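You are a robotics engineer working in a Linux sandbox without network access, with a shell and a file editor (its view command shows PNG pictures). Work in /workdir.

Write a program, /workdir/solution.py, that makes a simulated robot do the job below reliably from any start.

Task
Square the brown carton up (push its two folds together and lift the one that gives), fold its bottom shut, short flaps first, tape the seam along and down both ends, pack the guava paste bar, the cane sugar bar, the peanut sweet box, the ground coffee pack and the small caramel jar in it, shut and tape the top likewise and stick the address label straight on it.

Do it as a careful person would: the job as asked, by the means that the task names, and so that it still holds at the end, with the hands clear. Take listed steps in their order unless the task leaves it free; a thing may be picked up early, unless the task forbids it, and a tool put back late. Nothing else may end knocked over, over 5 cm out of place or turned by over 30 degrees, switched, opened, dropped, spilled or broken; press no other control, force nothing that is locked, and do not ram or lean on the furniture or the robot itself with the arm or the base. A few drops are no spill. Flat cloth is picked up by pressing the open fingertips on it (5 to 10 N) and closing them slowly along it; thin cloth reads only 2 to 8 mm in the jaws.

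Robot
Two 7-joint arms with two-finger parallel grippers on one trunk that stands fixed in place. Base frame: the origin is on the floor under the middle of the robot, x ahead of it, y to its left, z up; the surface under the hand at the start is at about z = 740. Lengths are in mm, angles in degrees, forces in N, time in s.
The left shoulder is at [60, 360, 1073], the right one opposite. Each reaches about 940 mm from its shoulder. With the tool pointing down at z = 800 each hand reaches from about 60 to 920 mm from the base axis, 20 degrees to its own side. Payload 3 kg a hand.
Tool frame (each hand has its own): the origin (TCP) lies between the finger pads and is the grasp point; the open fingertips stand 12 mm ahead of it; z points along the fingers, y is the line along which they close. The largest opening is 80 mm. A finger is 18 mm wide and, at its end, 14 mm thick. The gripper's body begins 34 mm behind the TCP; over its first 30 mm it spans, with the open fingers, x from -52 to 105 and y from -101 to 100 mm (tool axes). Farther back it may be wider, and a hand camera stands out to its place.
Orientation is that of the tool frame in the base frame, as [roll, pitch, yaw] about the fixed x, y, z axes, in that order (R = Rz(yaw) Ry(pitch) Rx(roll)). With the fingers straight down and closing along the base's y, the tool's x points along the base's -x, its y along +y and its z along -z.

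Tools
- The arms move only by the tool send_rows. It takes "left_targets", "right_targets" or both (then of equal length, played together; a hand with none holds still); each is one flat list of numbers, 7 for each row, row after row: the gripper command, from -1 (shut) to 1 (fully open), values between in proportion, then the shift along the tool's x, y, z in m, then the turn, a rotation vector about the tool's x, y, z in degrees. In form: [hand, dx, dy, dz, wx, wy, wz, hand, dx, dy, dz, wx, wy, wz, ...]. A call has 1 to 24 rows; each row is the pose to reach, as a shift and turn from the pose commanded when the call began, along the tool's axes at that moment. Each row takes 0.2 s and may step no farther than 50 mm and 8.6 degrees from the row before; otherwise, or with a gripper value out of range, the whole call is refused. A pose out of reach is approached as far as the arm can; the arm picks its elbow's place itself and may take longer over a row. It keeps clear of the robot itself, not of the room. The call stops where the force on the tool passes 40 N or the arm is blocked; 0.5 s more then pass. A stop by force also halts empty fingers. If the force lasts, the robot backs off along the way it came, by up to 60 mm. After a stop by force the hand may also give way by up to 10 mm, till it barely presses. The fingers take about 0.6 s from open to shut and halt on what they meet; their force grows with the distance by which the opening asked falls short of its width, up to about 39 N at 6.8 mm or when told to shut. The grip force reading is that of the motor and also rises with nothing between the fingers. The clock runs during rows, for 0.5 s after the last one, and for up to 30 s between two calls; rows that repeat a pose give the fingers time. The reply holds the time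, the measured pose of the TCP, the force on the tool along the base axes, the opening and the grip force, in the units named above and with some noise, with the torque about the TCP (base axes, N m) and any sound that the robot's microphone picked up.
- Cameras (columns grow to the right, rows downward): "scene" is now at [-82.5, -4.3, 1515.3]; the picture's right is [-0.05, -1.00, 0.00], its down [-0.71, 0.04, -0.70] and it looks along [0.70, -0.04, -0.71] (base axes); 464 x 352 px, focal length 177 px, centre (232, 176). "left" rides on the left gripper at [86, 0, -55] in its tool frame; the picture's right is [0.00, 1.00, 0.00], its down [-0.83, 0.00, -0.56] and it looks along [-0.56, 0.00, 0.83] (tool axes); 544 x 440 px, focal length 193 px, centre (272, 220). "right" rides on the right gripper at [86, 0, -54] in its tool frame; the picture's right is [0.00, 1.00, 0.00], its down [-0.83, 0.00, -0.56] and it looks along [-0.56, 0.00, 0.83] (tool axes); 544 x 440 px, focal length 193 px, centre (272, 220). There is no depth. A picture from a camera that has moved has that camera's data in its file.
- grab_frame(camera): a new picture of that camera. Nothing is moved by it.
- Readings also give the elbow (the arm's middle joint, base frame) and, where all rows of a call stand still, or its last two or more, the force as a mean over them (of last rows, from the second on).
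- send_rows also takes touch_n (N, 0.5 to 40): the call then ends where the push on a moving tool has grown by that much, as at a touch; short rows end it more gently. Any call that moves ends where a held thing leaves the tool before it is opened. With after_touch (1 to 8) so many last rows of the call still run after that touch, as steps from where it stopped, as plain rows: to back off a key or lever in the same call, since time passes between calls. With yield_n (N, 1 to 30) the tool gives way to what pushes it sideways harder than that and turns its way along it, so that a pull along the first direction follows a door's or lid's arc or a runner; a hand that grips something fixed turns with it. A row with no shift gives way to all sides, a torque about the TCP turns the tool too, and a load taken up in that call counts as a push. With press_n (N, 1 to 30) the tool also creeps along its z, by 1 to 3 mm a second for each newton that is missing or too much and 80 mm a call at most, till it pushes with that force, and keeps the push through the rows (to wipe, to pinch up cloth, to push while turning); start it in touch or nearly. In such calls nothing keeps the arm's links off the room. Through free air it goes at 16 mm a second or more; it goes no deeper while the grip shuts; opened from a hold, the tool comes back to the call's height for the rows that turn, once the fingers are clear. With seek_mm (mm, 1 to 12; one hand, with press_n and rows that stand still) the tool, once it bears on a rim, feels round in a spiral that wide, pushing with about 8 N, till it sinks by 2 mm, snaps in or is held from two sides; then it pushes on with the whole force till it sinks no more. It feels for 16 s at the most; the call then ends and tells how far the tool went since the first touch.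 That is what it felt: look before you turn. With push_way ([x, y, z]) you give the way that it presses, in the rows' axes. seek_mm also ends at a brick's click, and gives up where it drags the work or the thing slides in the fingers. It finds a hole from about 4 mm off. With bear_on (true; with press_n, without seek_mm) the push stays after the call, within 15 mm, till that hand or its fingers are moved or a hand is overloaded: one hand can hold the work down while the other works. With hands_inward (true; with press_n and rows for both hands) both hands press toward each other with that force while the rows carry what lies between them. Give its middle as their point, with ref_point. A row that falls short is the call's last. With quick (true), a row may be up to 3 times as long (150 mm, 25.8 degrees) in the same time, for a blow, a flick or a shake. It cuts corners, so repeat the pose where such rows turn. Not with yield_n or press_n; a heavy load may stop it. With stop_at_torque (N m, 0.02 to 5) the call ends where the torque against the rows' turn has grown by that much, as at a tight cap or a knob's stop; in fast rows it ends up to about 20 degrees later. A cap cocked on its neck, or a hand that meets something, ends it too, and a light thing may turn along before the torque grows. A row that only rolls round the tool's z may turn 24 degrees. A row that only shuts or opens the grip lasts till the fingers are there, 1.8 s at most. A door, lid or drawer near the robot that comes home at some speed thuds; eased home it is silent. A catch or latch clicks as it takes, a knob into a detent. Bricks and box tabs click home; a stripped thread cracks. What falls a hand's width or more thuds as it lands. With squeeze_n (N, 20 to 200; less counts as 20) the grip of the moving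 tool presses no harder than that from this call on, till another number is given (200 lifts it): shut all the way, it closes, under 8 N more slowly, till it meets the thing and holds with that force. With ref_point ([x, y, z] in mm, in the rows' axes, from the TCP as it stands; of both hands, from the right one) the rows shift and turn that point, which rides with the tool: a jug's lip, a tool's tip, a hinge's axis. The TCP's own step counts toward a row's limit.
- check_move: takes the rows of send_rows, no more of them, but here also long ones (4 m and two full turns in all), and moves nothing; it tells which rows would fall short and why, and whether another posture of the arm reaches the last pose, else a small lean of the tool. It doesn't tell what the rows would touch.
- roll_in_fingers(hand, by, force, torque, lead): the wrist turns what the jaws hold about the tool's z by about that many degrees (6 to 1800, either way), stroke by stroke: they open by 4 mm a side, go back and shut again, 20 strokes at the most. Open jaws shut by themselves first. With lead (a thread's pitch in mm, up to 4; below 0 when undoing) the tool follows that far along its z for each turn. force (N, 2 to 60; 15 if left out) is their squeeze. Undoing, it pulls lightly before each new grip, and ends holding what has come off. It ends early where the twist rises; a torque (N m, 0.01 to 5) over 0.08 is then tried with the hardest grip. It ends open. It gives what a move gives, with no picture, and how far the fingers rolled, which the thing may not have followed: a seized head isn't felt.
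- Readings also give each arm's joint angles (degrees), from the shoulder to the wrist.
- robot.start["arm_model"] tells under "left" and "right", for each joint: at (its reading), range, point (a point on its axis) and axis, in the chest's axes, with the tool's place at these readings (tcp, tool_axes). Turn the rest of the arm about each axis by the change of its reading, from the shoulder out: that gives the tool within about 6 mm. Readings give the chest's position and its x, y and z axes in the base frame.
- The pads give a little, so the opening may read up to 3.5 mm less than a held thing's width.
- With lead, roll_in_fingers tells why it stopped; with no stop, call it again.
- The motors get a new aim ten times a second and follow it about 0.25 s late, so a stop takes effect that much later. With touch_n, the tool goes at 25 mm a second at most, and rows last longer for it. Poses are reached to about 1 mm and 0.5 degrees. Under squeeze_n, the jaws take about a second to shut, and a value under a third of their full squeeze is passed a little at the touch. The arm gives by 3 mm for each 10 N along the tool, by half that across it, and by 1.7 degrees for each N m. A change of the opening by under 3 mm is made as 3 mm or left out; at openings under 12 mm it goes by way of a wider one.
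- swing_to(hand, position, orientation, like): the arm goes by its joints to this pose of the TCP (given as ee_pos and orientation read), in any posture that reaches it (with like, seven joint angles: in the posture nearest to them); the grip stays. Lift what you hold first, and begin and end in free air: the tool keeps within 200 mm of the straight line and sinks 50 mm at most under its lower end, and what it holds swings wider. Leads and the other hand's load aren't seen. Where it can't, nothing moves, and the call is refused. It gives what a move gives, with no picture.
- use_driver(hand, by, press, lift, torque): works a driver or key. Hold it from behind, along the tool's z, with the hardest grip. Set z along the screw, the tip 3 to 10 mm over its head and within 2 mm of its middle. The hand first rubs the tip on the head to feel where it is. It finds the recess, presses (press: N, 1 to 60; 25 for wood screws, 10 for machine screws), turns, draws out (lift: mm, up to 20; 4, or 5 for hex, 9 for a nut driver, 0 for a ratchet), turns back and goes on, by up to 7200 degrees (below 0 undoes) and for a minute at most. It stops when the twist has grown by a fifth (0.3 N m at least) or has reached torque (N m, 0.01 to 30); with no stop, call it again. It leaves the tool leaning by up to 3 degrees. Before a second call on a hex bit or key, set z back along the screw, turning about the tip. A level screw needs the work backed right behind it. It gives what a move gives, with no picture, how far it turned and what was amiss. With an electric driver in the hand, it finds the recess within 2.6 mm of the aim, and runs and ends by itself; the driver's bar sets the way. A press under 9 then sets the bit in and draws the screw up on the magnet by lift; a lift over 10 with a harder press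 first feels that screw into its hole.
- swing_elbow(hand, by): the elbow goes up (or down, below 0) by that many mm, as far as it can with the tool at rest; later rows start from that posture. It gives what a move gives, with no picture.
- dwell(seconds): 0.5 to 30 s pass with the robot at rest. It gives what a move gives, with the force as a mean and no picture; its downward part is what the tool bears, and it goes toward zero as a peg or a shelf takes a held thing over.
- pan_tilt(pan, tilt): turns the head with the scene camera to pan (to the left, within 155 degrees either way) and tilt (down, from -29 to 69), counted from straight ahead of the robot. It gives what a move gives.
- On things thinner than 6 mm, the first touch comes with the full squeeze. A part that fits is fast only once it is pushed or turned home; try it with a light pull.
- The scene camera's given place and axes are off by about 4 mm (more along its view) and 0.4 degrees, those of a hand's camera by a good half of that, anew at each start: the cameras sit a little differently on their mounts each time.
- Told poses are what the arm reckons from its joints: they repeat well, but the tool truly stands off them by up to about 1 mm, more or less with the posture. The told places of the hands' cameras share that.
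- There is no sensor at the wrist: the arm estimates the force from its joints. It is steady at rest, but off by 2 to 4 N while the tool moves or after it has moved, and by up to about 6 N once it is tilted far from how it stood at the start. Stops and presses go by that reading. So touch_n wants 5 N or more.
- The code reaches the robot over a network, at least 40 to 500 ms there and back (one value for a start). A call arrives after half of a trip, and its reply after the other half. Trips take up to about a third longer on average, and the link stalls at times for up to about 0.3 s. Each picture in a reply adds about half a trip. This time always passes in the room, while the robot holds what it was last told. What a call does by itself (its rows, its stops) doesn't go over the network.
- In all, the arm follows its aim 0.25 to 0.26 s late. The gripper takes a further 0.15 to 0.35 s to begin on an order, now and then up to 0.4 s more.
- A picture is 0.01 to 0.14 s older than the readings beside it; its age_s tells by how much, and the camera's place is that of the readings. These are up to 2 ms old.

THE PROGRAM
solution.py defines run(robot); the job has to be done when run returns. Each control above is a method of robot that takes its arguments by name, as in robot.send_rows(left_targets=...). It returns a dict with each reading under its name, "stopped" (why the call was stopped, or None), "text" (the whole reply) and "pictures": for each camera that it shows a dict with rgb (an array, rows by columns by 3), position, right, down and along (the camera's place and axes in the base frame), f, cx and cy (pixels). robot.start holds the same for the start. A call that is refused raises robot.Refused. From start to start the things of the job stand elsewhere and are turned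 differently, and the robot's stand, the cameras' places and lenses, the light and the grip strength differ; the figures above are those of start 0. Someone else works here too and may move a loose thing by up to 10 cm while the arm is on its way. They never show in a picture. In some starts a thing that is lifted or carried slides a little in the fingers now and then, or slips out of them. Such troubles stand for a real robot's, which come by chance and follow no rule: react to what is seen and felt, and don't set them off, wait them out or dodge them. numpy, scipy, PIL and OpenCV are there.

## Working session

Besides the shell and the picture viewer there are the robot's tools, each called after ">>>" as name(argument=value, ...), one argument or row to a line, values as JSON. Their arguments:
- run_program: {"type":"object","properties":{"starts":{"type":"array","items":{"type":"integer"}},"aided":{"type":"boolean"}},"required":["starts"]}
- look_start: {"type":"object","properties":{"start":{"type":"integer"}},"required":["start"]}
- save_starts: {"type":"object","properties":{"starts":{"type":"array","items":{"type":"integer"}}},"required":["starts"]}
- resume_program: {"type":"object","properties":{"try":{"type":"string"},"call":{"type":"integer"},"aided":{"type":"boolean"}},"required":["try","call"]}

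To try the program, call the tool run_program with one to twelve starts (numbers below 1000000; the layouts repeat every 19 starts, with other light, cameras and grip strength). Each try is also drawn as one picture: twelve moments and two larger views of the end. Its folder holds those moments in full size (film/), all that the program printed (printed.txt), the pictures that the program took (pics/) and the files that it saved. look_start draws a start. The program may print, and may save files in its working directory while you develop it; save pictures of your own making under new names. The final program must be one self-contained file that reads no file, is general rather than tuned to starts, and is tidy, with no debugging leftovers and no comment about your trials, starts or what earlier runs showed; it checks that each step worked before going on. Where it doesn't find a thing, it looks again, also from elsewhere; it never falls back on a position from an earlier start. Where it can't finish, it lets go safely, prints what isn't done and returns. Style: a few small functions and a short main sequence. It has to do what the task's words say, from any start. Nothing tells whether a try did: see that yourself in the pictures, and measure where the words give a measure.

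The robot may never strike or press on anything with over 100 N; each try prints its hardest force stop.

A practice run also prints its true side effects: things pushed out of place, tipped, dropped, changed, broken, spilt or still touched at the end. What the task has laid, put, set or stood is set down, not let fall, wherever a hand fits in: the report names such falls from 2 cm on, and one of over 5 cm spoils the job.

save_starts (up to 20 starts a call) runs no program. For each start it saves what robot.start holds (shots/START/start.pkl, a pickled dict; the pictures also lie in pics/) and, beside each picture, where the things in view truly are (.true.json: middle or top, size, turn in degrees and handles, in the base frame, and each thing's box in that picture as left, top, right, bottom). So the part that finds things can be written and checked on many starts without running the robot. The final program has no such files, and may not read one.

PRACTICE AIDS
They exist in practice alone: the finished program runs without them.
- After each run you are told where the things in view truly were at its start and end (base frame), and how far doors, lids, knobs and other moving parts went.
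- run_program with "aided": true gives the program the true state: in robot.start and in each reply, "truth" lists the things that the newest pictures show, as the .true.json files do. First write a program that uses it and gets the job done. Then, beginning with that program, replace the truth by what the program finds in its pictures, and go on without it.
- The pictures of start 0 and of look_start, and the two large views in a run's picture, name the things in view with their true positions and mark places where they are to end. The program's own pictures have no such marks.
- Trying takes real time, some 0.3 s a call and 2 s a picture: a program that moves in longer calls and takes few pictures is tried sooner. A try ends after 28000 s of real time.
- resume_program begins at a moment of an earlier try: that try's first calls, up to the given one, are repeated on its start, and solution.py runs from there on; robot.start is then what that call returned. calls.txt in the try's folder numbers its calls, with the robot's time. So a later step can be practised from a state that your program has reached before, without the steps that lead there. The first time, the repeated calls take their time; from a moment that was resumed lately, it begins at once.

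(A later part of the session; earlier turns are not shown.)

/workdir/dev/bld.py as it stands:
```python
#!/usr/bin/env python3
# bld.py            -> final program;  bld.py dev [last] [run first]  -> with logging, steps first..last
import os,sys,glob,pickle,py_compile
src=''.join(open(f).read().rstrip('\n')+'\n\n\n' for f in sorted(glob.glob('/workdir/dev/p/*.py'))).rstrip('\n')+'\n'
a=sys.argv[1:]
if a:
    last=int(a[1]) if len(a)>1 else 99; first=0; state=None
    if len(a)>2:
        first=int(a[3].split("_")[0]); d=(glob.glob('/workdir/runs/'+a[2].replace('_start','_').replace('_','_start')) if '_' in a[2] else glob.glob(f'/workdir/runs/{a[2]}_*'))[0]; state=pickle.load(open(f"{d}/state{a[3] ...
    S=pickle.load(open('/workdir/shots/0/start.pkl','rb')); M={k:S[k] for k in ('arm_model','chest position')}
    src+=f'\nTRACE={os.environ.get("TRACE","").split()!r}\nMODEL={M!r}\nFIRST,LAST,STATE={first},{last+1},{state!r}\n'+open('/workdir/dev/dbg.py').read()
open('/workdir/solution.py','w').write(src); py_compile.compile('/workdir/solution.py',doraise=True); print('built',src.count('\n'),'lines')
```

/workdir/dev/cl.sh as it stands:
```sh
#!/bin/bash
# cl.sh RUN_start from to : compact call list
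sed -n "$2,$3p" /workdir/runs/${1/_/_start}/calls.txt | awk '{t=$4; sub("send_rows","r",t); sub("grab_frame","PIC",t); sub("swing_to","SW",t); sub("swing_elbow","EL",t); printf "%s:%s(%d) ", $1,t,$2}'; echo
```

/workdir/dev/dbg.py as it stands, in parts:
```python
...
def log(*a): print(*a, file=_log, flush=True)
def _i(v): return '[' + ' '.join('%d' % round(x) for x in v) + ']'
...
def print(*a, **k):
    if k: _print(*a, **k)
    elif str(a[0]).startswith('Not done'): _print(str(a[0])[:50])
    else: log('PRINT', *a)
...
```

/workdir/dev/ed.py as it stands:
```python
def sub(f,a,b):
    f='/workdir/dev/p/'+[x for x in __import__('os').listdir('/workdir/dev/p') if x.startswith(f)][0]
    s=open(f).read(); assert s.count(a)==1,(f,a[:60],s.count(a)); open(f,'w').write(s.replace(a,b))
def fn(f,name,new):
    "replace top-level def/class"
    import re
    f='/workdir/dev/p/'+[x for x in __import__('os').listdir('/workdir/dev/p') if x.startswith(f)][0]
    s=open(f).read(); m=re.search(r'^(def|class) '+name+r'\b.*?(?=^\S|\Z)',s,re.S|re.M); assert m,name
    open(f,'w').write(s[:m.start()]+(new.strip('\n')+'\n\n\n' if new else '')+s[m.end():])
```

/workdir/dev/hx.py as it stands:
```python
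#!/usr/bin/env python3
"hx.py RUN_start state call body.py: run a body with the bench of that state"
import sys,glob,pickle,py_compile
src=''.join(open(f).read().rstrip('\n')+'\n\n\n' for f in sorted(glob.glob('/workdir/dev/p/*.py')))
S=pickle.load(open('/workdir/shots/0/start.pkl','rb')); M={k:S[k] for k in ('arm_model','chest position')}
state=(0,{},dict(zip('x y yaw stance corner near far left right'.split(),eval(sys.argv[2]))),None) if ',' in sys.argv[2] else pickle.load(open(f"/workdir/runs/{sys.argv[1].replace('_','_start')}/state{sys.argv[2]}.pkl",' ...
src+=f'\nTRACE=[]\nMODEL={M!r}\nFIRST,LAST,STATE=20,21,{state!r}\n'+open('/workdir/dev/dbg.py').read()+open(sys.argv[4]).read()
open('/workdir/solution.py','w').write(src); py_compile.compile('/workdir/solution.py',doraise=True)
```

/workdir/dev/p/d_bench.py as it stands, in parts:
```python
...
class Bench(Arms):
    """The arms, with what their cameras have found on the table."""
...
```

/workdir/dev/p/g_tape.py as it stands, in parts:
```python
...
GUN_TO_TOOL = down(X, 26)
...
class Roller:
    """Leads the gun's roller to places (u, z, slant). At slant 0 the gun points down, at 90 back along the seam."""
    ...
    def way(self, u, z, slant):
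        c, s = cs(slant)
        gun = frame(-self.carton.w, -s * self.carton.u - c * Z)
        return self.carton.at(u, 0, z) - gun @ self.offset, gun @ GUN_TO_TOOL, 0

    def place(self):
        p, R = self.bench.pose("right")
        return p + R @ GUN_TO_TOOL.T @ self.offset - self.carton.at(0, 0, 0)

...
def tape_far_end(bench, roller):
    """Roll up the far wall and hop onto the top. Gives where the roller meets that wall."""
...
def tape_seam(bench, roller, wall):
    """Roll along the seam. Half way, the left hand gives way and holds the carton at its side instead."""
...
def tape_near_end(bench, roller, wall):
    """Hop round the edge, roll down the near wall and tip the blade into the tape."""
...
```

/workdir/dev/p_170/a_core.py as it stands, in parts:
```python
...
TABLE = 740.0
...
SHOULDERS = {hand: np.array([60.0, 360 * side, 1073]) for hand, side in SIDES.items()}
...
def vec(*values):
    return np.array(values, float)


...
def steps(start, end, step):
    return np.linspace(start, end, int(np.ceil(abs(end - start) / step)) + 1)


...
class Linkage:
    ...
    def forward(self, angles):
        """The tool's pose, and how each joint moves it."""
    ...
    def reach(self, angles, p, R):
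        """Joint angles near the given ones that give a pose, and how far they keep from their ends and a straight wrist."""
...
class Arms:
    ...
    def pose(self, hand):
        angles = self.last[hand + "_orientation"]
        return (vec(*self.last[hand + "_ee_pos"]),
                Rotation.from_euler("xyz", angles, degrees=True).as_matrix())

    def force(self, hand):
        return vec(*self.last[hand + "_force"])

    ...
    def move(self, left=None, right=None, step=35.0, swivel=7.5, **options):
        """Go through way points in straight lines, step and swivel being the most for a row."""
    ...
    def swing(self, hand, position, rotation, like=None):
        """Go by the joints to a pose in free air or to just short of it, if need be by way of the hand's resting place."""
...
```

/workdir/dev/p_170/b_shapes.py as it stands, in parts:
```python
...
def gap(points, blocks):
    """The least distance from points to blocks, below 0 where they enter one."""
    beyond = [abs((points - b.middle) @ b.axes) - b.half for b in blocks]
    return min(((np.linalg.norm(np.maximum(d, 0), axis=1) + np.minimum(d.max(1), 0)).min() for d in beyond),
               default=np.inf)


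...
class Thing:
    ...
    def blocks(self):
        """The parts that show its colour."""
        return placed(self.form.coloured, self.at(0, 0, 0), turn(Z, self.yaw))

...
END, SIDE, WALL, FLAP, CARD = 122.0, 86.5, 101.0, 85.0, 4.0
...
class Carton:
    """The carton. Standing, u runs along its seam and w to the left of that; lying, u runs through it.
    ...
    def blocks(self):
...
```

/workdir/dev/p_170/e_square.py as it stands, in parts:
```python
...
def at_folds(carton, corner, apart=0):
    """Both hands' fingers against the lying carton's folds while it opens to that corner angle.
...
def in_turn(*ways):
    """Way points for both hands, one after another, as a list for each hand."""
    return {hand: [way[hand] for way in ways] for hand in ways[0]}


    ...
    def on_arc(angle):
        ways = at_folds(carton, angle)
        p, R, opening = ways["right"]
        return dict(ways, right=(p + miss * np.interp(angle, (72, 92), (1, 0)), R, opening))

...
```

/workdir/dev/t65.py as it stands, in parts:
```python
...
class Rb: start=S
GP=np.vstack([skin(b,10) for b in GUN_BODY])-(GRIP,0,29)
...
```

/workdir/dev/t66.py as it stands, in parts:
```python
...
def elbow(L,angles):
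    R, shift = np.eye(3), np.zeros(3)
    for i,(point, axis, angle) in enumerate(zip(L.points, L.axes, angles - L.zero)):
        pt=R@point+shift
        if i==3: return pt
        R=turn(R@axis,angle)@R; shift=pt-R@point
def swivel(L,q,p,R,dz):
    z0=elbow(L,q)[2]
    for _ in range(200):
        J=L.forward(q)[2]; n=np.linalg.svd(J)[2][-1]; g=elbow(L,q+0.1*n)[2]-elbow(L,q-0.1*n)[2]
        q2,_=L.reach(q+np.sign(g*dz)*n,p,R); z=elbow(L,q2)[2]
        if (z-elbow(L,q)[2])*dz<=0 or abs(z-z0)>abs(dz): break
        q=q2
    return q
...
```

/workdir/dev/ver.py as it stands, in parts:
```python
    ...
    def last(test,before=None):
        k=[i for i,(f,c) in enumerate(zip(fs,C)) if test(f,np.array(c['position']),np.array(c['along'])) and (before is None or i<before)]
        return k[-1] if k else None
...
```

>>> resume_program(
  try="170_start211",
  call=181,
)

```text
start 211: the program ran to its end; ended at 415 s after 8 calls; force stops 0; side effects: sweets carton back bottom is still touched; sweets carton front bottom is still touched; yard tape gun is still touched; picture: runs/175_start211/film.png
truly, at the start (base frame, mm): brown carton middle [710.0, -25.0, 742.0], turned -90.0 degrees; guava paste bar middle [610.0, 180.0, 756.0], turned -88.0 degrees; brown carton inside top [665.0, -25.0, 828.0], turned -90.0 degrees; cane sugar bar middle [729.0, 157.0, 754.0], turned 79.0 degrees; peanut sweet box middle [841.0, 340.0, 757.0], turned -168.0 degrees; ground coffee pack middle [698.0, 369.0, 759.0], turned -10.0 degrees; small caramel jar middle [868.0, 136.0, 770.0], turned -170.0 degrees; address label middle [695.0, -585.0, 815.0], turned -90.0 degrees; brown carton back bottom flap middle [616.0, -195.0, 752.0], turned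 to 0.0 degrees (shut 90.0, open 0.0); brown carton front bottom flap middle [616.0, -25.0, 742.0], turned to 0.0 degrees (shut 90.0, open 0.0); brown carton back wall middle [710.0, -195.0, 752.0], turned to 178.0 degrees (shut 90.0, open 0.0); brown carton left bottom flap middle [620.0, 10.0, 749.0], turned to 0.0 degrees (shut 90.0, open 0.0); brown carton left wall middle [710.0, 10.0, 749.0], turned to 2.0 degrees (shut 90.0, open 0.0); brown carton back top flap middle [804.0, -195.0, 752.0], turned to 0.0 degrees (shut 90.0, open 0.0); brown carton front top flap middle [804.0, -25.0, 742.0], turned to 0.0 degrees (shut 90.0, open 0.0); brown carton left top flap middle [800.0, 10.0, 749.0], turned to 0.0 degrees (shut 90.0, open 0.0)
truly, at the end (base frame, mm): brown carton middle [686.0, 38.0, 876.0], turned 136.0 degrees; guava paste bar middle [601.0, 461.0, 756.0], turned 90.0 degrees; brown carton inside top [626.0, -24.0, 921.0], turned 136.0 degrees; cane sugar bar middle [632.0, 284.0, 754.0], turned 90.0 degrees; peanut sweet box middle [841.0, 340.0, 757.0], turned -168.0 degrees; ground coffee pack middle [698.0, 369.0, 759.0], turned -10.0 degrees; small caramel jar middle [868.0, 136.0, 770.0], turned -170.0 degrees; address label middle [695.0, -585.0, 815.0], turned -90.0 degrees; red tape gun middle [673.0, -67.0, 1085.0], turned -34.0 degrees; brown carton front bottom flap middle [656.0, 7.0, 927.0], turned to 90.3 degrees (shut 90.0, open 0.0); brown carton back bottom flap middle [593.0, -53.0, 927.0], turned to 90.3 degrees (shut 90.0, open 0.0); brown carton right wall middle [537.0, 62.0, 876.0], turned to 88.8 degrees (shut 90.0, open 0.0); brown carton back wall middle [563.0, -84.0, 876.0], turned to 91.2 degrees (shut 90.0, open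 0.0); brown carton left bottom flap middle [682.0, -77.0, 923.0], turned to 90.0 degrees (shut 90.0, open 0.0); brown carton right top flap middle [537.0, 62.0, 786.0], turned to -0.0 degrees (shut 90.0, open 0.0); brown carton front top flap middle [686.0, 38.0, 783.0], turned to 1.0 degrees (shut 90.0, open 0.0)
truly, parts that move: brown carton back bottom flap turns from 90 (shut) to 0 (open) degrees: 0 at the start, -89.6 to 90.3 on the way, 90.3 at the end; brown carton front bottom flap turns from 90 (shut) to 0 (open) degrees: 0 at the start, -109.4 to 90.3 on the way, 90.3 at the end; brown carton back wall turns from 90 (shut) to 0 (open) degrees: 178 at the start, 45 to 178 on the way, 91.2 at the end; brown carton left bottom flap turns from 90 (shut) to 0 (open) degrees: 0 at the start, 0 to 122.3 on the way, 90 at the end; brown carton left wall turns from 90 (shut) to 0 (open) degrees: 2 at the start, 2 to 135 on the way, 88.8 at the end; brown carton back top flap turns from 90 (shut) to 0 (open) degrees: 0 at the start, 0 to 2.7 on the way, 1.7 at the end; brown carton front top flap turns from 90 (shut) to 0 (open) degrees: 0 at the start, -1.3 to 1.9 on the way, 1 at the end; brown carton left top flap turns from 90 (shut) to 0 (open) degrees: 0 at the start, 0 to 0 on the way, 0 at the end
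```

```bash
cd /workdir/runs/175_start211; grep "^Q" log.txt | cut -c1-200
```

```text
Q start [63 58 -83 99 126 84 -72] [257 -154 1232] [127 1 26]
Q el [63 85 -100 102 150 100 -58] [276 -119 1116] [127 1 26]
Q 10 [75 82 -102 110 143 92 -70] [218 -81 1134] [118 1 26]
Q el [74 84 -103 111 145 93 -69] [221 -80 1122] [120 1 26]
Q -4 [88 81 -103 117 138 80 -82] [154 -55 1141] [108 0 21]
Q top [88 81 -102 118 139 80 -83] [153 -54 1140] [107 0 15]
Q 90 [91 81 -102 120 139 79 -82] [137 -49 1138] [90 1 15]
Q 60 [96 82 -102 122 138 77 -81] [110 -44 1136] [60 1 16]
Q 25 [101 82 -103 125 137 74 -80] [81 -40 1134] [24 1 16]
```

```bash
cd /workdir/dev; python3 t66.py | tail -30; grep -h "bring_gun_round" ../runs/16[0-5]*/log.txt | cut -c1-140 | head -24
```

```text
2 flat [ 41.  62. -58.  73.  37.  93. -36.] [ 333. -216. 1181.]
   top [ 14.  46. -13.  75.   2.  85. -18.] [ 339. -309. 1235.]
   end [-18.  56.  22.  72.  74.  59. -59.] [ 359. -423. 1188.]
    1130 [-39.  72.  61.  75.  32.  41. -46.] [ 348. -503. 1131.]
    1070 [-45.  87.  77.  76.   1.  37. -31.] [ 339. -529. 1071.]
   old [-38.  70.  58.  75.  36.  42. -48.] [ 349. -497. 1138.]
3 flat [ 32.  61. -46.  63.  27.  93. -33.] [ 349. -247. 1175.]
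   top [  7.  51.  -1.  64.  -8.  89. -17.] [ 357. -327. 1205.]
   end [-22.  67.  37.  59.  53.  58. -50.] [ 373. -431. 1135.]
    1130 [-24.  69.  41.  59.  48.  56. -49.] [ 372. -439. 1130.]
    1070 [-36.  86.  74.  62.   5.  47. -33.] [ 363. -482. 1071.]
   old [-30.  74.  55.  60.  33.  51. -44.] [ 369. -459. 1112.]
0 flat [  5.  55.   4.  58. -11.  92. -17.] [ 364. -327. 1187.]
   top [  8.  55.  -1.  58.  -8.  91. -18.] [ 363. -320. 1188.]
   end [-18.  71.  37.  52.  50.  60. -47.] [ 379. -414. 1114.]
    1130 [-19.  71.  38.  52.  49.  60. -47.] [ 379. -416. 1113.]
    1070 [-30.  85.  70.  54.  10.  52. -34.] [ 373. -452. 1071.]
   old [-25.  77.  54.  53.  31.  55. -42.] [ 377. -435. 1097.]
4 flat [ 13.  61.  -1.  47.  -6.  97. -15.] [ 369. -292. 1152.]
   top [ 13.  61.  -2.  47.  -6.  97. -15.] [ 369. -291. 1153.]
   end [-12.  74.  37.  47.  50.  57. -45.] [ 385. -375. 1099.]
    1130 [-12.  74.  39.  47.  48.  57. -44.] [ 385. -377. 1098.]
    1070 [-21.  85.  66.  49.  15.  50. -35.] [ 384. -403. 1070.]
   old [-17.  79.  54.  48.  31.  53. -40.] [ 385. -392. 1085.]
7 flat [ 12.  57.   3.  54.  -7.  95. -10.] [ 363. -292. 1175.]
   top [ 14.  57.  -0.  54.  -5.  94. -11.] [ 361. -287. 1176.]
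   end [-14.  68.  39.  58.  54.  49. -49.] [ 380. -388. 1130.]
    1130 [-15.  69.  40.  58.  53.  49. -49.] [ 380. -388. 1129.]
    1070 [-27.  86.  73.  61.   7.  40. -32.] [ 378. -433. 1071.]
   old [-22.  76.  56.  60.  33.  43. -43.] [ 380. -413. 1108.]
```

```bash
cd /workdir/dev; cat > t74.py <<'E'
exec(open('t66.py').read().split("if __name__")[0])
B=Bench(Rb()); Lk=B.linkage['right']; Lk.low[4],Lk.high[4]=-164,164; Lk.low[3]=6
G=GP@GUN_TO_TOOL
for x,y,yaw in ((626,-25,-45),(626,-25,-40),(620,-40,-48),(626,57,-39)):
    c=B.carton=Carton(x,y,yaw,'bottom up',near=90,far=90,left=45,right=45); r=Roller(B); p,R,_=r.way(163,-46,60); p=vec(*p[:2],950)
    q,_=Lk.reach(vec(5+yaw,62,55,70,35,45,-35),p,R); top=swivel(Lk,q,p,R,300); inner=top
    for k in range(6): inner,_=Lk.reach(inner+vec(7,0,-10,0,0,0,0),p,R)
    print(x,y,yaw,'outer',q.round(),elbow(Lk,q)[2].round(),'top',top.round(),elbow(Lk,top)[2].round(),'inner',inner.round())
    for name,a in (('top',top),('inner',inner)):
      for tag,b in (('old',q),('half',Lk.reach((q+top)/2,p,R)[0])):
        gaps=[];dev=[]
        for k in np.linspace(0,1,11):
            P,A,_=Lk.forward(a+k*(b-a)); pts=G@A.T+P; gaps.append(gap(pts,c.blocks())); dev.append(np.linalg.norm(pts-(G@R.T+p),axis=1).max())
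        print('   ',name,tag,b.round(),'gap',round(gaps[0]),round(min(gaps)),'dev',round(max(dev)))
E
python3 t74.py
```

```text
626 -25 -45 outer [-38.  70.  58.  75.  36.  43. -48.] 1139.0 top [-26.  59.  35.  72.  63.  53. -57.] 1178.0 inner [ -1.  54.  -5.  71.  93.  71. -60.]
    top old [-38.  70.  58.  75.  36.  43. -48.] gap 23 14 dev 18
    top half [-33.  64.  47.  73.  50.  48. -53.] gap 23 21 dev 4
    inner old [-38.  70.  58.  75.  36.  43. -48.] gap 23 -2 dev 102
    inner half [-33.  64.  47.  73.  50.  48. -53.] gap 23 -1 dev 63
626 -25 -40 outer [-30.  74.  55.  61.  32.  52. -44.] 1112.0 top [-21.  66.  35.  59.  55.  59. -50.] 1137.0 inner [ -2.  62.  -2.  57.  87.  73. -54.]
    top old [-30.  74.  55.  61.  32.  52. -44.] gap 23 17 dev 10
    top half [-26.  70.  45.  59.  44.  55. -47.] gap 23 22 dev 2
    inner old [-30.  74.  55.  61.  32.  52. -44.] gap 23 -2 dev 73
    inner half [-26.  70.  45.  59.  44.  55. -47.] gap 23 5 dev 48
620 -40 -48 outer [-45.  68.  60.  83.  39.  39. -51.] 1153.0 top [-14.  49.  11.  80.  84.  63. -64.] 1218.0 inner [ 15.  53. -31.  80. 111.  82. -62.]
    top old [-45.  68.  60.  83.  39.  39. -51.] gap 23 -2 dev 71
    top half [-32.  56.  38.  81.  64.  50. -60.] gap 23 17 dev 17
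    inner old [-45.  68.  60.  83.  39.  39. -51.] gap 23 -2 dev 200
    inner half [-32.  56.  38.  81.  64.  50. -60.] gap 23 -2 dev 100
626 57 -39 outer [-22.  76.  55.  57.  33.  47. -42.] 1103.0 top [ -4.  65.  15.  54.  75.  62. -52.] 1135.0 inner [ 15.  66. -24.  54. 107.  76. -51.]
    top old [-22.  76.  55.  57.  33.  47. -42.] gap 24 6 dev 38
    top half [-14.  69.  36.  55.  55.  54. -49.] gap 24 20 dev 9
    inner old [-22.  76.  55.  57.  33.  47. -42.] gap 23 -2 dev 127
    inner half [-14.  69.  36.  55.  55.  54. -49.] gap 23 5 dev 68
```

```bash
cd /workdir/dev; cat > e3.py <<'E'
from ed import sub
sub('a_','''    def park(self, *hands):
''','''    def elbow_outward(self, hand):
        """Bring an elbow from the inner side over the top, in swings so short that the tool stays in place."""
        p, R, _ = self.aim[hand]
        for _ in range(8):
            angles = vec(*self.last[hand + "_joint angles"])
            if angles[2] < 20:
                self.swing(hand, p, R, self.linkage[hand].reach(angles + (-12, 0, 18, 0, 0, 0, 0), p, R)[0])

    def park(self, *hands):
''')
sub('g_','''    bench.elbow("right", 1400)  # from its highest place, it goes down on the outer side
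    bench.move(right=(vec(*p[:2], TABLE + 210), R))
''','''    bench.elbow("right", 1400)
    bench.move(right=(vec(*p[:2], TABLE + 210), R))
    bench.elbow_outward("right")
''')
E
PYTHONPATH=. python3 e3.py; cat > x12.py <<'E'

def run(robot):
    bench=Bench(robot)
    def show(tag): log('Q',tag,_i(bench.last['right_joint angles']),_i(bench.last['right_elbow']),_i(bench.pose('right')[0]),_i(bench.force('right')))
    show('start'); bench.elbow_outward('right'); show('out')
    bench.elbow("right", (bench.last["right_elbow"][2] + SHOULDERS["right"][2]) / 2); show('down')
    global bring_gun_round
    bring_gun_round=lambda *a: None
    roller = Roller(bench)
    wall = tape_far_end(bench, roller) - 2 * END - 27; show('far')
    tape_seam(bench, roller, wall); show('seam')
    tape_near_end(bench, roller, wall); show('near')
E
./hx.py 170_211 "626,-24,-44,'bottom up',90,88,88,45,50" 173 x12.py
```

```text
{'x': 626, 'y': -24, 'yaw': -44, 'stance': 'bottom up', 'corner': 90, 'near': 88, 'far': 88, 'left': 45, 'right': 50}
```

>>> resume_program(
  try="170_start211",
  call=173,
)

```text
start 211: the program ran to its end; ended at 464 s after 34 calls; force stops 0; side effects: yard tape gun is still touched; picture: runs/176_start211/film.png
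truly, at the start (base frame, mm): brown carton middle [710.0, -25.0, 742.0], turned -90.0 degrees; guava paste bar middle [610.0, 180.0, 756.0], turned -88.0 degrees; brown carton inside top [665.0, -25.0, 828.0], turned -90.0 degrees; cane sugar bar middle [729.0, 157.0, 754.0], turned 79.0 degrees; peanut sweet box middle [841.0, 340.0, 757.0], turned -168.0 degrees; ground coffee pack middle [698.0, 369.0, 759.0], turned -10.0 degrees; small caramel jar middle [868.0, 136.0, 770.0], turned -170.0 degrees; address label middle [695.0, -585.0, 815.0], turned -90.0 degrees; brown carton back bottom flap middle [616.0, -195.0, 752.0], turned to 0.0 degrees (shut 90.0, open 0.0); brown carton front bottom flap middle [616.0, -25.0, 742.0], turned to 0.0 degrees (shut 90.0, open 0.0); brown carton back wall middle [710.0, -195.0, 752.0], turned to 178.0 degrees (shut 90.0, open 0.0); brown carton left bottom flap middle [620.0, 10.0, 749.0], turned to 0.0 degrees (shut 90.0, open 0.0); brown carton left wall middle [710.0, 10.0, 749.0], turned to 2.0 degrees (shut 90.0, open 0.0); brown carton back top flap middle [804.0, -195.0, 752.0], turned to 0.0 degrees (shut 90.0, open 0.0); brown carton front top flap middle [804.0, -25.0, 742.0], turned to 0.0 degrees (shut 90.0, open 0.0); brown carton left top flap middle [800.0, 10.0, 749.0], turned to 0.0 degrees (shut 90.0, open 0.0)
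truly, at the end (base frame, mm): brown carton middle [692.0, 36.0, 876.0], turned 138.0 degrees; guava paste bar middle [601.0, 461.0, 756.0], turned 90.0 degrees; brown carton inside top [634.0, -28.0, 921.0], turned 138.0 degrees; cane sugar bar middle [632.0, 284.0, 754.0], turned 90.0 degrees; peanut sweet box middle [841.0, 340.0, 757.0], turned -168.0 degrees; ground coffee pack middle [698.0, 369.0, 759.0], turned -10.0 degrees; small caramel jar middle [868.0, 136.0, 770.0], turned -170.0 degrees; address label middle [695.0, -585.0, 815.0], turned -90.0 degrees; red tape gun middle [485.0, -43.0, 1024.0], turned -44.0 degrees; brown carton right bottom flap middle [573.0, 25.0, 923.0], turned to 90.0 degrees (shut 90.0, open 0.0); brown carton front bottom flap middle [663.0, 4.0, 927.0], turned to 90.3 degrees (shut 90.0, open 0.0); brown carton back bottom flap middle [601.0, -58.0, 927.0], turned to 90.1 degrees (shut 90.0, open 0.0); brown carton right wall middle [542.0, 55.0, 876.0], turned to 88.7 degrees (shut 90.0, open 0.0); brown carton back wall middle [572.0, -90.0, 876.0], turned to 91.3 degrees (shut 90.0, open 0.0); brown carton left bottom flap middle [691.0, -80.0, 923.0], turned to 90.0 degrees (shut 90.0, open 0.0); brown carton right top flap middle [542.0, 55.0, 787.0], turned to -0.0 degrees (shut 90.0, open 0.0)
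truly, parts that move: brown carton back bottom flap turns from 90 (shut) to 0 (open) degrees: 0 at the start, -89.6 to 90.3 on the way, 90.1 at the end; brown carton front bottom flap turns from 90 (shut) to 0 (open) degrees: 0 at the start, -109.4 to 90.3 on the way, 90.3 at the end; brown carton back wall turns from 90 (shut) to 0 (open) degrees: 178 at the start, 45 to 178 on the way, 91.3 at the end; brown carton left bottom flap turns from 90 (shut) to 0 (open) degrees: 0 at the start, 0 to 122.3 on the way, 90 at the end; brown carton left wall turns from 90 (shut) to 0 (open) degrees: 2 at the start, 2 to 135 on the way, 88.7 at the end; brown carton back top flap turns from 90 (shut) to 0 (open) degrees: 0 at the start, 0 to 2.7 on the way, 0.7 at the end; brown carton front top flap turns from 90 (shut) to 0 (open) degrees: 0 at the start, -1.3 to 1.9 on the way, 1.9 at the end; brown carton left top flap turns from 90 (shut) to 0 (open) degrees: 0 at the start, 0 to 0 on the way, 0 at the end
```

```bash
cd /workdir/runs/176_start211; grep "^Q\|swing\|FELT\|snap" log.txt | cut -c1-170
```

```text
Q start [7 57 -19 68 101 77 -58] [369 -350 1179] [872 -263 951] [0 2 -4]
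  174 t383 swing>arrive r[872 -263 951] F[-1 2 -6] w21.8 q[-2 56 -4 68 91 71 -59]
  175 t384 swing>arrive r[873 -263 950] F[-2 3 -6] w21.8 q[-8 56 5 67 84 67 -58]
  176 t385 swing>arrive r[872 -263 950] F[-2 3 -6] w21.8 q[-15 57 17 68 75 62 -57]
  177 t387 swing>arrive r[872 -263 950] F[-1 3 -8] w21.8 q[-21 59 28 68 66 57 -56]
Q out [-21 59 28 68 66 57 -56] [362 -435 1173] [872 -263 950] [-1 3 -8]
Q down [-38 73 59 71 31 44 -45] [352 -495 1127] [873 -263 951] [-1 2 -6]
FELT feel_wall 133.6
FELT feel_top -3.5
Q far [-55 75 91 111 -101 24 24] [302 -564 1155] [716 -111 1124] [-1 4 6]
Q seam [-47 68 97 126 -124 38 62] [317 -517 1198] [556 43 1124] [-1 4 8]
  203 t454 tape_near_end r[465 132 1038] F[-5 6 -3] w21.8 heard: snap
Q near [-38 42 99 126 -64 85 -49] [267 -420 1318] [444 -27 1025] [2 1 -5]
```

```bash
cd /workdir/dev; sed -i 's/if angles\[2\] < 20:/if angles[2] < 25:/' p/a_core.py; sed -n 1,126p p/e_square.py; ./cl.sh 170_191 1 110
```

```text
# ---------------------------------------------------------------- squaring the carton

def astride(carton, fold, corner):
    """The right hand over the lying tube's upper right edge: one finger on its side, one above its top.

    fold tells how far to the left of the carton's middle the fold on the table lies.
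    """
    (c, s), lean = cs(corner), np.interp(corner, (40, 60), (-0.04, 0.12))
    R = frame(lean * carton.w - 0.36 * carton.u - Z, -heading(carton.yaw + 40))
    lower = 80 * R[2, 1]
    tip = carton.at(15, fold - 242 - 170 * c + lower * min(c / s, lean), max(4 + 170 * s - lower, 4))
    return tip - R @ (-9, -40, 12), R, 80


def at_folds(carton, corner, apart=0):
    """Both hands' fingers against the lying carton's folds while it opens to that corner angle.

    A steep wall meets the left hand's body instead of its fingers. The hand draws back
    for that at first; once the wall is too steep to wedge it, the carton slides instead.
    """
    def overhang(angle):
        return max(9, 54 - 55 / np.tan(np.radians(angle)))

    left = 120 + 85 * cs(carton.corner)[0] + overhang(np.clip(corner + 3, carton.corner, max(68, carton.corner)))
    fold = left - overhang(corner) + 5 * (corner > carton.corner)
    return dict(left=(carton.at(0, left + apart, 13.5), down(carton.w), 50),
                right=astride(carton, fold - apart, corner))


def above_by(ways, height):
    return {hand: raised(way, height) for hand, way in ways.items()}


def in_turn(*ways):
    """Way points for both hands, one after another, as a list for each hand."""
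    return {hand: [way[hand] for way in ways] for hand in ways[0]}


def flat_clearance(carton, obstacles):
    """How far the flat carton, and the hands that open it, keep from obstacles."""
    sheet = block(carton.at(0, 0, 6), (WALL + 2 * FLAP, 2 * (END + SIDE), 12))
    hands = [*at_folds(carton, 2, 12).values(), at_folds(carton, 92, 12)["left"]]
    return min(room(hands, obstacles), gap(skin(sheet, 20), obstacles))


def flat_spot(obstacles):
    options = [Carton(586, y, 0, "lying", 2) for y in nearest_first(-90, -130, 130)]
    return roomiest(options, lambda option: flat_clearance(option, obstacles), 12)


def slide_flat(bench):
    """Slide the flat carton under the fingertips to its spot."""
    def fingertips(carton):
        return {hand: (carton.at(-30, 120 * side, 22.5 - 0.75 * side), down(-carton.u), 60)
                for hand, side in SIDES.items()}

    goal = flat_spot(bench.obstacles())
    for _ in range(4):
        carton = bench.find_flat_carton()
        if np.hypot(carton.x - goal.x, carton.y - goal.y) < 8 and abs(carton.yaw) < 3:
            return
        bench.move(**in_turn(above_by(fingertips(carton), 140), above_by(fingertips(carton), 12)))
        bench.move(**fingertips(carton), step=4)
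        bench.move(**fingertips(goal), step=15, swivel=2)
        bench.move(**above_by(fingertips(goal), 150))
    raise Failed("the flat carton does not follow the fingers")


def open_out(bench):
    """Push the folds together and lift the one that gives until the side walls stand upright."""
    carton, corner = bench.carton, bench.carton.corner
    start = at_folds(carton, corner, 12)
    for hand, (p, R, _) in start.items():
        bench.swing(hand, p + 160 * Z, R)
    bench.move(**above_by(start, 30))
    bench.move(**start, step=8)
    bench.move(**at_folds(carton, corner), step=4)
    if corner < 25:
        bench.press("right", np.interp(corner, (10, 25), (27, 18)), carton.w)
    for higher, force in ((5, 27), (9, 27), (16, 27), (25, 25), (34, 20)):
        if higher > corner + 1:
            rise = 170 * (cs(higher)[1] - cs(corner)[1])
            bench.rub("right", rise * Z, force, carton.w, step=rise / 6)
            corner = higher
    miss = bench.aim["right"][0] - at_folds(carton, corner + 0.1)["right"][0]

    def on_arc(angle):
        ways = at_folds(carton, angle)
        p, R, opening = ways["right"]
        return dict(ways, right=(p + miss * np.interp(angle, (72, 92), (1, 0)), R, opening))

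    bench.move(**in_turn(*(on_arc(angle) for angle in (*steps(2, 70, 2.6), *steps(71.3, 92, 1.3)) if angle > corner + 1)))
    bench.press("right", 18, -Z, bear_on=True)
    require(bench.pose("right")[0][2] > TABLE + 168, "the carton has not opened")


def overbend(bench):
    """Bend the upright tube past square as far as it goes, since the creases spring back."""
    carton = bench.carton
    upright = bench.pose("right")[0]
    fold = (upright - astride(carton, 0, 90)[0]) @ carton.w
    bench.shift("left", 16 * carton.w + 16 * Z, step=6)
    bench.move(left=[raised(bench.aim["left"], 200), (carton.at(0, fold + 200, 300),)])
    for first, last, force in ((90, 110, 17), (110, 132, 12)):
        arc = np.array([astride(carton, fold, corner)[0] for corner in steps(first, last, 2)])
        bench.move(right=[(p,) for p in bench.aim["right"][0] + arc[1:] - arc[0]], **bench.pushing("right", force, -Z))
    bench.press("right", 20, -Z, rows=10)
    there = bench.pose("right")[0]
    bent = 90 + np.degrees(np.arccos(min(1, 1 + (there - upright)[2] / 170)))
    fold = (there - astride(carton, 0, bent)[0]) @ carton.w
    bench.move(right=[raised(astride(carton, fold, corner), 6) for corner in steps(bent, 66, 4)])
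    bench.shift("right", 160 * Z)
    bench.carton = replace(carton, y=carton.at(0, fold - 145, 0)[1], corner=72)


def square_up(bench):
    if bench.carton.corner > 2:
        bench.measure_carton()
    if bench.carton.corner < 8:
        slide_flat(bench)
    bench.carton = replace(bench.carton, corner=max(bench.carton.corner, 2.5))
    open_out(bench)
    overbend(bench)
    require(bench.measure_carton().corner > 55, "the carton has sprung back")


1:SW(1) 2:SW(3) 3:PIC(3) 4:PIC(4) 5:PIC(4) 6:PIC(6) 7:PIC(8) 8:PIC(8) 9:r(12) 10:r(14) 11:r(16) 12:r(18) 13:SW(20) 14:SW(21) 15:PIC(21) 16:PIC(22) 17:SW(25) 18:SW(27) 19:r(28) 20:r(30) 21:r(31) 22:r(33) 23:r(35) 24:r(37) 25:r(39) 26:r(40) 27:r(42) 28:r(48) 29:r(50) 30:r(52) 31:r(54) 32:r(56) 33:r(59) 34:SW(61) 35:r(63) 36:r(65) 37:r(68) 38:r(70) 39:SW(73) 40:SW(76) 41:SW(79) 42:PIC(79) 43:PIC(79) 44:SW(81) 45:SW(83) 46:r(85) 47:r(86) 48:r(87) 49:r(90) 50:r(91) 51:r(93) 52:r(99) 53:r(100) 54:r(102) 55:r(104) 56:r(106) 57:r(109) 58:SW(111) 59:r(113) 60:r(115) 61:r(118) 62:r(120) 63:SW(123) 64:SW(126) 65:SW(129) 66:PIC(129) 67:PIC(129) 68:SW(131) 69:SW(133) 70:r(135) 71:r(136) 72:r(137) 73:r(140) 74:r(141) 75:r(143) 76:r(149) 77:r(151) 78:r(152) 79:r(154) 80:r(156) 81:r(160) 82:SW(162) 83:r(164) 84:r(166) 85:r(169) 86:r(170) 87:SW(173) 88:SW(176) 89:SW(179) 90:PIC(179) 91:PIC(180) 92:SW(182) 93:SW(184) 94:r(185) 95:r(187) 96:r(188) 97:r(190) 98:r(192) 99:r(194) 100:r(200) 101:r(201) 102:r(203) 103:r(205) 104:r(207) 105:r(211) 106:SW(213) 107:r(214) 108:r(216) 109:r(220) 110:r(221) 
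```

```bash
cd /workdir/runs; for f in $(ls -d 1[2-6]*/log.txt); do grep -h "open_out" $f | grep " l\[.* r\[" | tail -2 | awk -v f=${f%/*} '{printf "%s ", (NR==1? f:"")} {sub(/^ *[0-9]+ t[0-9]+ [a-z_>]+ /,""); gsub(/ w[0-9.]+/,""); printf "%s | ", substr($0,1,100)} END{if(NR)print ""}'; done | cut -c1-230 | tail -32
```

```text
131_start124 l[596 173 762] F[-6 25 20] r[584 -122 924] F[-3 -22 19] |  l[597 176 763] F[-6 31 20] r[585 -113 926] F[-6 -24 28] | 
131_start125 l[590 221 760] F[-3 22 14] r[579 -72 922] F[0 -15 10] |  l[590 224 760] F[-3 28 14] r[580 -61 923] F[-2 -17 19] | 
131_start126 l[586 197 756] F[-2 10 6] r[578 -85 917] F[0 -5 4] |  l[586 200 756] F[-2 14 6] r[578 -76 918] F[0 -10 10] the left forearm leant on something, up to 4 N | 
131_start127 l[590 267 755] F[0 8 5] r[583 -20 917] F[1 -12 2] the left forearm leant on something, up to 7 N |  l[590 270 755] F[-1 15 4] r[582 -8 918] F[-2 -10 13] the left forearm leant on something, up to 8 N | 
131_start128 l[596 152 756] F[-1 9 7] r[582 -130 917] F[0 -6 4] |  l[596 154 756] F[-2 14 7] r[583 -121 917] F[-1 -8 12] | 
131_start129 l[587 329 757] F[-1 12 7] r[580 44 918] F[2 -8 3] |  l[586 332 757] F[-1 16 6] r[580 54 919] F[2 -12 9] | 
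131_start130 l[586 152 755] F[-1 8 6] r[579 -132 918] F[1 -8 2] |  l[585 154 754] F[-1 11 4] r[580 -120 918] F[-2 -9 9] | 
131_start131 l[591 222 760] F[-5 21 11] r[580 -71 921] F[0 -15 10] |  l[591 224 760] F[-5 26 11] r[580 -60 923] F[-2 -19 20] | 
134_start132 l[591 222 758] F[0 12 7] r[579 -61 918] F[3 -8 2] |  l[591 224 757] F[1 14 5] r[579 -53 918] F[1 -13 10] the left forearm leant on something, up to 5 N | 
134_start133 l[593 221 761] F[-3 21 16] r[579 -68 919] F[-1 -14 8] |  l[592 220 757] F[1 17 7] r[579 -56 919] F[2 -13 15] the left forearm leant on something, up to 5 N | 
134_start134 l[590 226 756] F[-1 7 6] r[578 -58 918] F[-1 -10 2] |  l[590 228 756] F[-1 13 6] r[579 -48 918] F[0 -10 10] the left forearm leant on something, up to 6 N | 
134_start135 l[590 151 756] F[-2 10 5] r[574 -130 918] F[2 -5 4] |  l[590 152 756] F[-3 13 4] r[574 -120 918] F[-1 -8 12] | 
134_start136 l[593 178 761] F[-9 24 16] r[581 -113 920] F[1 -15 8] |  l[592 176 757] F[-2 19 8] r[580 -100 918] F[-1 -9 13] | 
134_start137 l[592 321 757] F[-4 10 9] r[579 36 918] F[2 -9 5] |  l[592 324 757] F[-3 17 7] r[580 46 918] F[-1 -12 16] | 
134_start138 l[586 231 755] F[-1 8 4] r[577 -55 917] F[2 -10 0] the left forearm leant on something, up to 5 N |  l[586 233 754] F[-1 16 2] r[577 -42 918] F[2 -9 8] the left forearm leant on something, up to 6 N | 
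134_start139 l[593 160 756] F[0 9 8] r[582 -122 918] F[0 -6 4] |  l[593 164 755] F[-1 14 7] r[582 -112 918] F[0 -7 10] | 
134_start140 l[590 357 757] F[1 11 6] r[579 72 917] F[0 -9 1] |  l[589 358 756] F[0 12 5] r[578 84 918] F[-1 -10 8] the left forearm leant on something, up to 4 N | 
134_start141 l[592 216 761] F[-2 18 17] r[561 -74 914] F[2 -13 4] |  l[592 216 761] F[-1 21 16] r[562 -62 917] F[0 -14 10] | 
134_start142 l[587 265 757] F[-1 10 8] r[577 -18 918] F[2 -7 5] |  l[587 267 757] F[-1 15 8] r[577 -9 918] F[2 -9 10] | 
134_start143 l[583 170 760] F[-11 27 16] r[583 -127 917] F[2 -19 12] |  l[585 172 761] F[-7 30 16] r[583 -114 922] F[0 -18 18] | 
146_start144 l[588 216 756] F[-2 8 8] r[575 -67 918] F[0 -9 4] |  l[588 219 755] F[0 13 6] r[576 -58 918] F[1 -12 11] the left forearm leant on something, up to 6 N | 
146_start145 l[585 203 760] F[-4 22 13] r[584 -89 922] F[1 -14 11] |  l[585 205 760] F[-4 27 13] r[584 -79 923] F[0 -18 19] | 
146_start146 l[589 266 756] F[0 10 8] r[578 -21 917] F[1 -13 4] the left forearm leant on something, up to 7 N |  l[589 267 755] F[0 16 5] r[577 -8 918] F[0 -10 9] the left forearm leant on something, up to 8 N | 
146_start147 l[590 149 756] F[-1 6 6] r[578 -131 918] F[0 -4 2] |  l[589 151 755] F[-2 11 4] r[579 -121 918] F[-3 -6 10] | 
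146_start148 l[587 322 757] F[0 11 8] r[579 36 917] F[2 -9 2] |  l[587 324 757] F[0 15 6] r[579 48 918] F[4 -10 9] | 
146_start149 l[588 161 762] F[-7 27 20] r[578 -133 925] F[-2 -21 20] |  l[588 163 762] F[-7 31 20] r[578 -124 926] F[-3 -24 28] | 
146_start150 l[590 226 761] F[-9 25 18] r[573 -72 918] F[1 -18 11] |  l[591 223 759] F[-4 20 14] r[571 -54 918] F[-1 -10 13] | 
146_start151 l[593 235 762] F[-2 18 16] r[565 -54 914] F[0 -11 5] |  l[593 236 760] F[0 18 13] r[566 -42 918] F[2 -12 11] | 
146_start152 l[588 216 757] F[0 7 7] r[575 -67 917] F[1 -7 4] |  l[588 218 756] F[0 14 5] r[576 -57 917] F[2 -8 11] the left forearm leant on something, up to 5 N | 
146_start153 l[593 229 757] F[-3 6 7] r[582 -56 917] F[0 -8 2] the left forearm leant on something, up to 4 N |  l[593 231 756] F[-2 14 7] r[581 -44 918] F[-1 -8 10] the left forearm leant on something, up to 6 N | 
146_start154 l[589 151 757] F[0 10 8] r[575 -132 917] F[0 -8 6] |  l[589 154 757] F[-1 15 7] r[575 -123 918] F[-1 -10 13] | 
146_start155 l[592 166 757] F[-1 10 6] r[579 -116 918] F[-1 -7 5] |  l[592 168 756] F[-2 16 6] r[580 -106 918] F[-1 -10 12] | 
```

```bash
cd /workdir/runs; for r in 131_start124 131_start125 134_start143 146_start149 146_start150 146_start151 146_start152 146_start148; do grep -h "open_out" $r/log.txt | grep " l\[.* r\[" | tail -4 | awk -v f=$r '{printf "%s ", (NR==1? f:"")} {sub(/^ *[0-9]+ t[0-9]+ [a-z_>]+ /,""); gsub(/ w[0-9.]+/,""); printf "%s | ", substr($0,1,58)} END{if(NR)print ""}'; done; grep -h "open_out" 146_start149/log.txt | cut -c1-140
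```

```text
131_start124 l[594 152 753] F[0 -1 2] r[581 -269 765] F[-1 1 3] |  l[594 140 753] F[0 0 0] r[582 -258 765] F[0 0 0] |  l[596 173 762] F[-6 25 20] r[584 -122 924] F[-3 -22 19] |  l[597 176 763] F[-6 31 20] r[585 -113 926] F[-6 -24 28] | 
131_start125 l[588 201 752] F[1 -2 3] r[578 -220 766] F[-1 0 1] |  l[589 189 753] F[1 0 2] r[578 -208 766] F[0 -1 0] |  l[590 221 760] F[-3 22 14] r[579 -72 922] F[0 -15 10] |  l[590 224 760] F[-3 28 14] r[580 -61 923] F[-2 -17 19] | 
134_start143 l[582 149 753] F[2 2 2] r[586 -270 775] F[2 1 0] |  l[582 137 753] F[1 2 2] r[585 -259 776] F[1 0 0] |  l[583 170 760] F[-11 27 16] r[583 -127 917] F[2 -19 12] |  l[585 172 761] F[-7 30 16] r[583 -114 922] F[0 -18 18] | 
146_start149 l[586 139 753] F[0 0 2] r[575 -282 766] F[0 0 1] |  l[586 127 753] F[1 1 1] r[575 -270 765] F[-1 1 0] |  l[588 161 762] F[-7 27 20] r[578 -133 925] F[-2 -21 20] |  l[588 163 762] F[-7 31 20] r[578 -124 926] F[-3 -24 28] | 
146_start150 l[588 204 753] F[-2 1 0] r[567 -200 824] F[-1 1 1] |  l[588 193 753] F[-1 4 0] r[567 -188 824] F[1 -3 0] |  l[590 226 761] F[-9 25 18] r[573 -72 918] F[1 -18 11] |  l[591 223 759] F[-4 20 14] r[571 -54 918] F[-1 -10 13] | 
146_start151 l[589 217 754] F[0 -2 0] r[558 -183 830] F[0 3 -1] |  l[588 205 753] F[-2 0 0] r[558 -172 830] F[0 0 -2] |  l[593 235 762] F[-2 18 16] r[565 -54 914] F[0 -11 5] |  l[593 236 760] F[0 18 13] r[566 -42 918] F[2 -12 11] | 
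146_start152 l[587 201 754] F[1 -1 2] r[573 -219 765] F[1 0 0] |  l[587 189 753] F[0 1 1] r[574 -208 766] F[1 0 0] |  l[588 216 757] F[0 7 7] r[575 -67 917] F[1 -7 4] |  l[588 218 756] F[0 14 5] r[576 -57 917] F[2 -8 11] the lef | 
146_start148 l[586 306 754] F[2 1 0] r[579 -116 765] F[1 0 0] |  l[586 294 754] F[0 1 0] r[579 -104 766] F[0 -1 0] |  l[587 322 757] F[0 11 8] r[579 36 917] F[2 -9 2] |  l[587 324 757] F[0 15 6] r[579 48 918] F[4 -10 9] | 
  17 t28 open_out>swing l[587 139 914] F[0 -1 1] w60.1 q[7 17 16 122 -7 42 -62]
  18 t31 open_out>swing r[575 -282 925] F[1 1 -1] w60.1 q[10 17 -2 116 1 67 -34]
  19 t33 square_up>open_out l[586 139 784] F[-1 0 1] w50.0 r[576 -282 796] F[0 1 0] w79.9
  20 t34 square_up>open_out l[586 139 753] F[0 0 2] w50.0 r[575 -282 766] F[0 0 1] w79.9
  21 t36 square_up>open_out l[586 127 753] F[1 1 1] w50.0 r[575 -270 765] F[-1 1 0] w79.9
  22 t38 open_out>press r[575 -253 765] F[1 -22 1] w80.1
  23 t40 open_out>rub r[575 -251 772] F[0 -26 0] w80.1
  24 t42 open_out>rub r[576 -249 785] F[1 -26 2] w80.1
  25 t44 open_out>rub r[576 -246 805] F[2 -23 4] w80.1
  26 t46 open_out>rub r[576 -239 832] F[1 -16 6] w80.1
  27 t48 open_out>rub r[575 -229 855] F[1 -10 6] w79.9
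  28 t54 square_up>open_out l[588 161 762] F[-7 27 20] w50.0 r[578 -133 925] F[-2 -21 20] w79.9
  29 t56 square_up>open_out l[588 163 762] F[-7 31 20] w50.0 r[578 -124 926] F[-3 -24 28] w79.9
  30 t58 open_out>press r[578 -123 927] F[2 -21 18] w79.9
```

```bash
cd /workdir/dev; cat > e4.py <<'E'
from ed import sub
sub('e_','''    def on_arc(angle):
        ways = at_folds(carton, angle)
        p, R, opening = ways["right"]
        return dict(ways, right=(p + miss * np.interp(angle, (72, 92), (1, 0)), R, opening))

    bench.move(**in_turn(*(on_arc(angle) for angle in (*steps(2, 70, 2.6), *steps(71.3, 92, 1.3)) if angle > corner + 1)))
''','''    def on_arc(angle, slack=0):
        by = dict(left=slack * carton.w, right=miss * np.interp(angle, (72, 92), (1, 0)))
        return {hand: (p + by[hand], R, opening) for hand, (p, R, opening) in at_folds(carton, angle).items()}

    bench.move(**in_turn(*(on_arc(angle) for angle in (*steps(2, 70, 2.6), *steps(71.3, 83, 1.3)) if angle > corner + 1)))
    slack = 0.4 * max(0, np.linalg.norm(bench.force("left")) - 22)  # where the carton has stuck instead of sliding
    bench.move(**in_turn(*(on_arc(angle, slack) for angle in steps(84.2, 92, 1.3))))
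''')
sub('e_','corner=max(bench.carton.corner, 2.5))','corner=np.clip(bench.carton.corner, 2.5, 80))')
E
PYTHONPATH=. python3 e4.py; ./bld.py; rm -rf p_177; cp -r p p_177
```

```text
built 1680 lines
```

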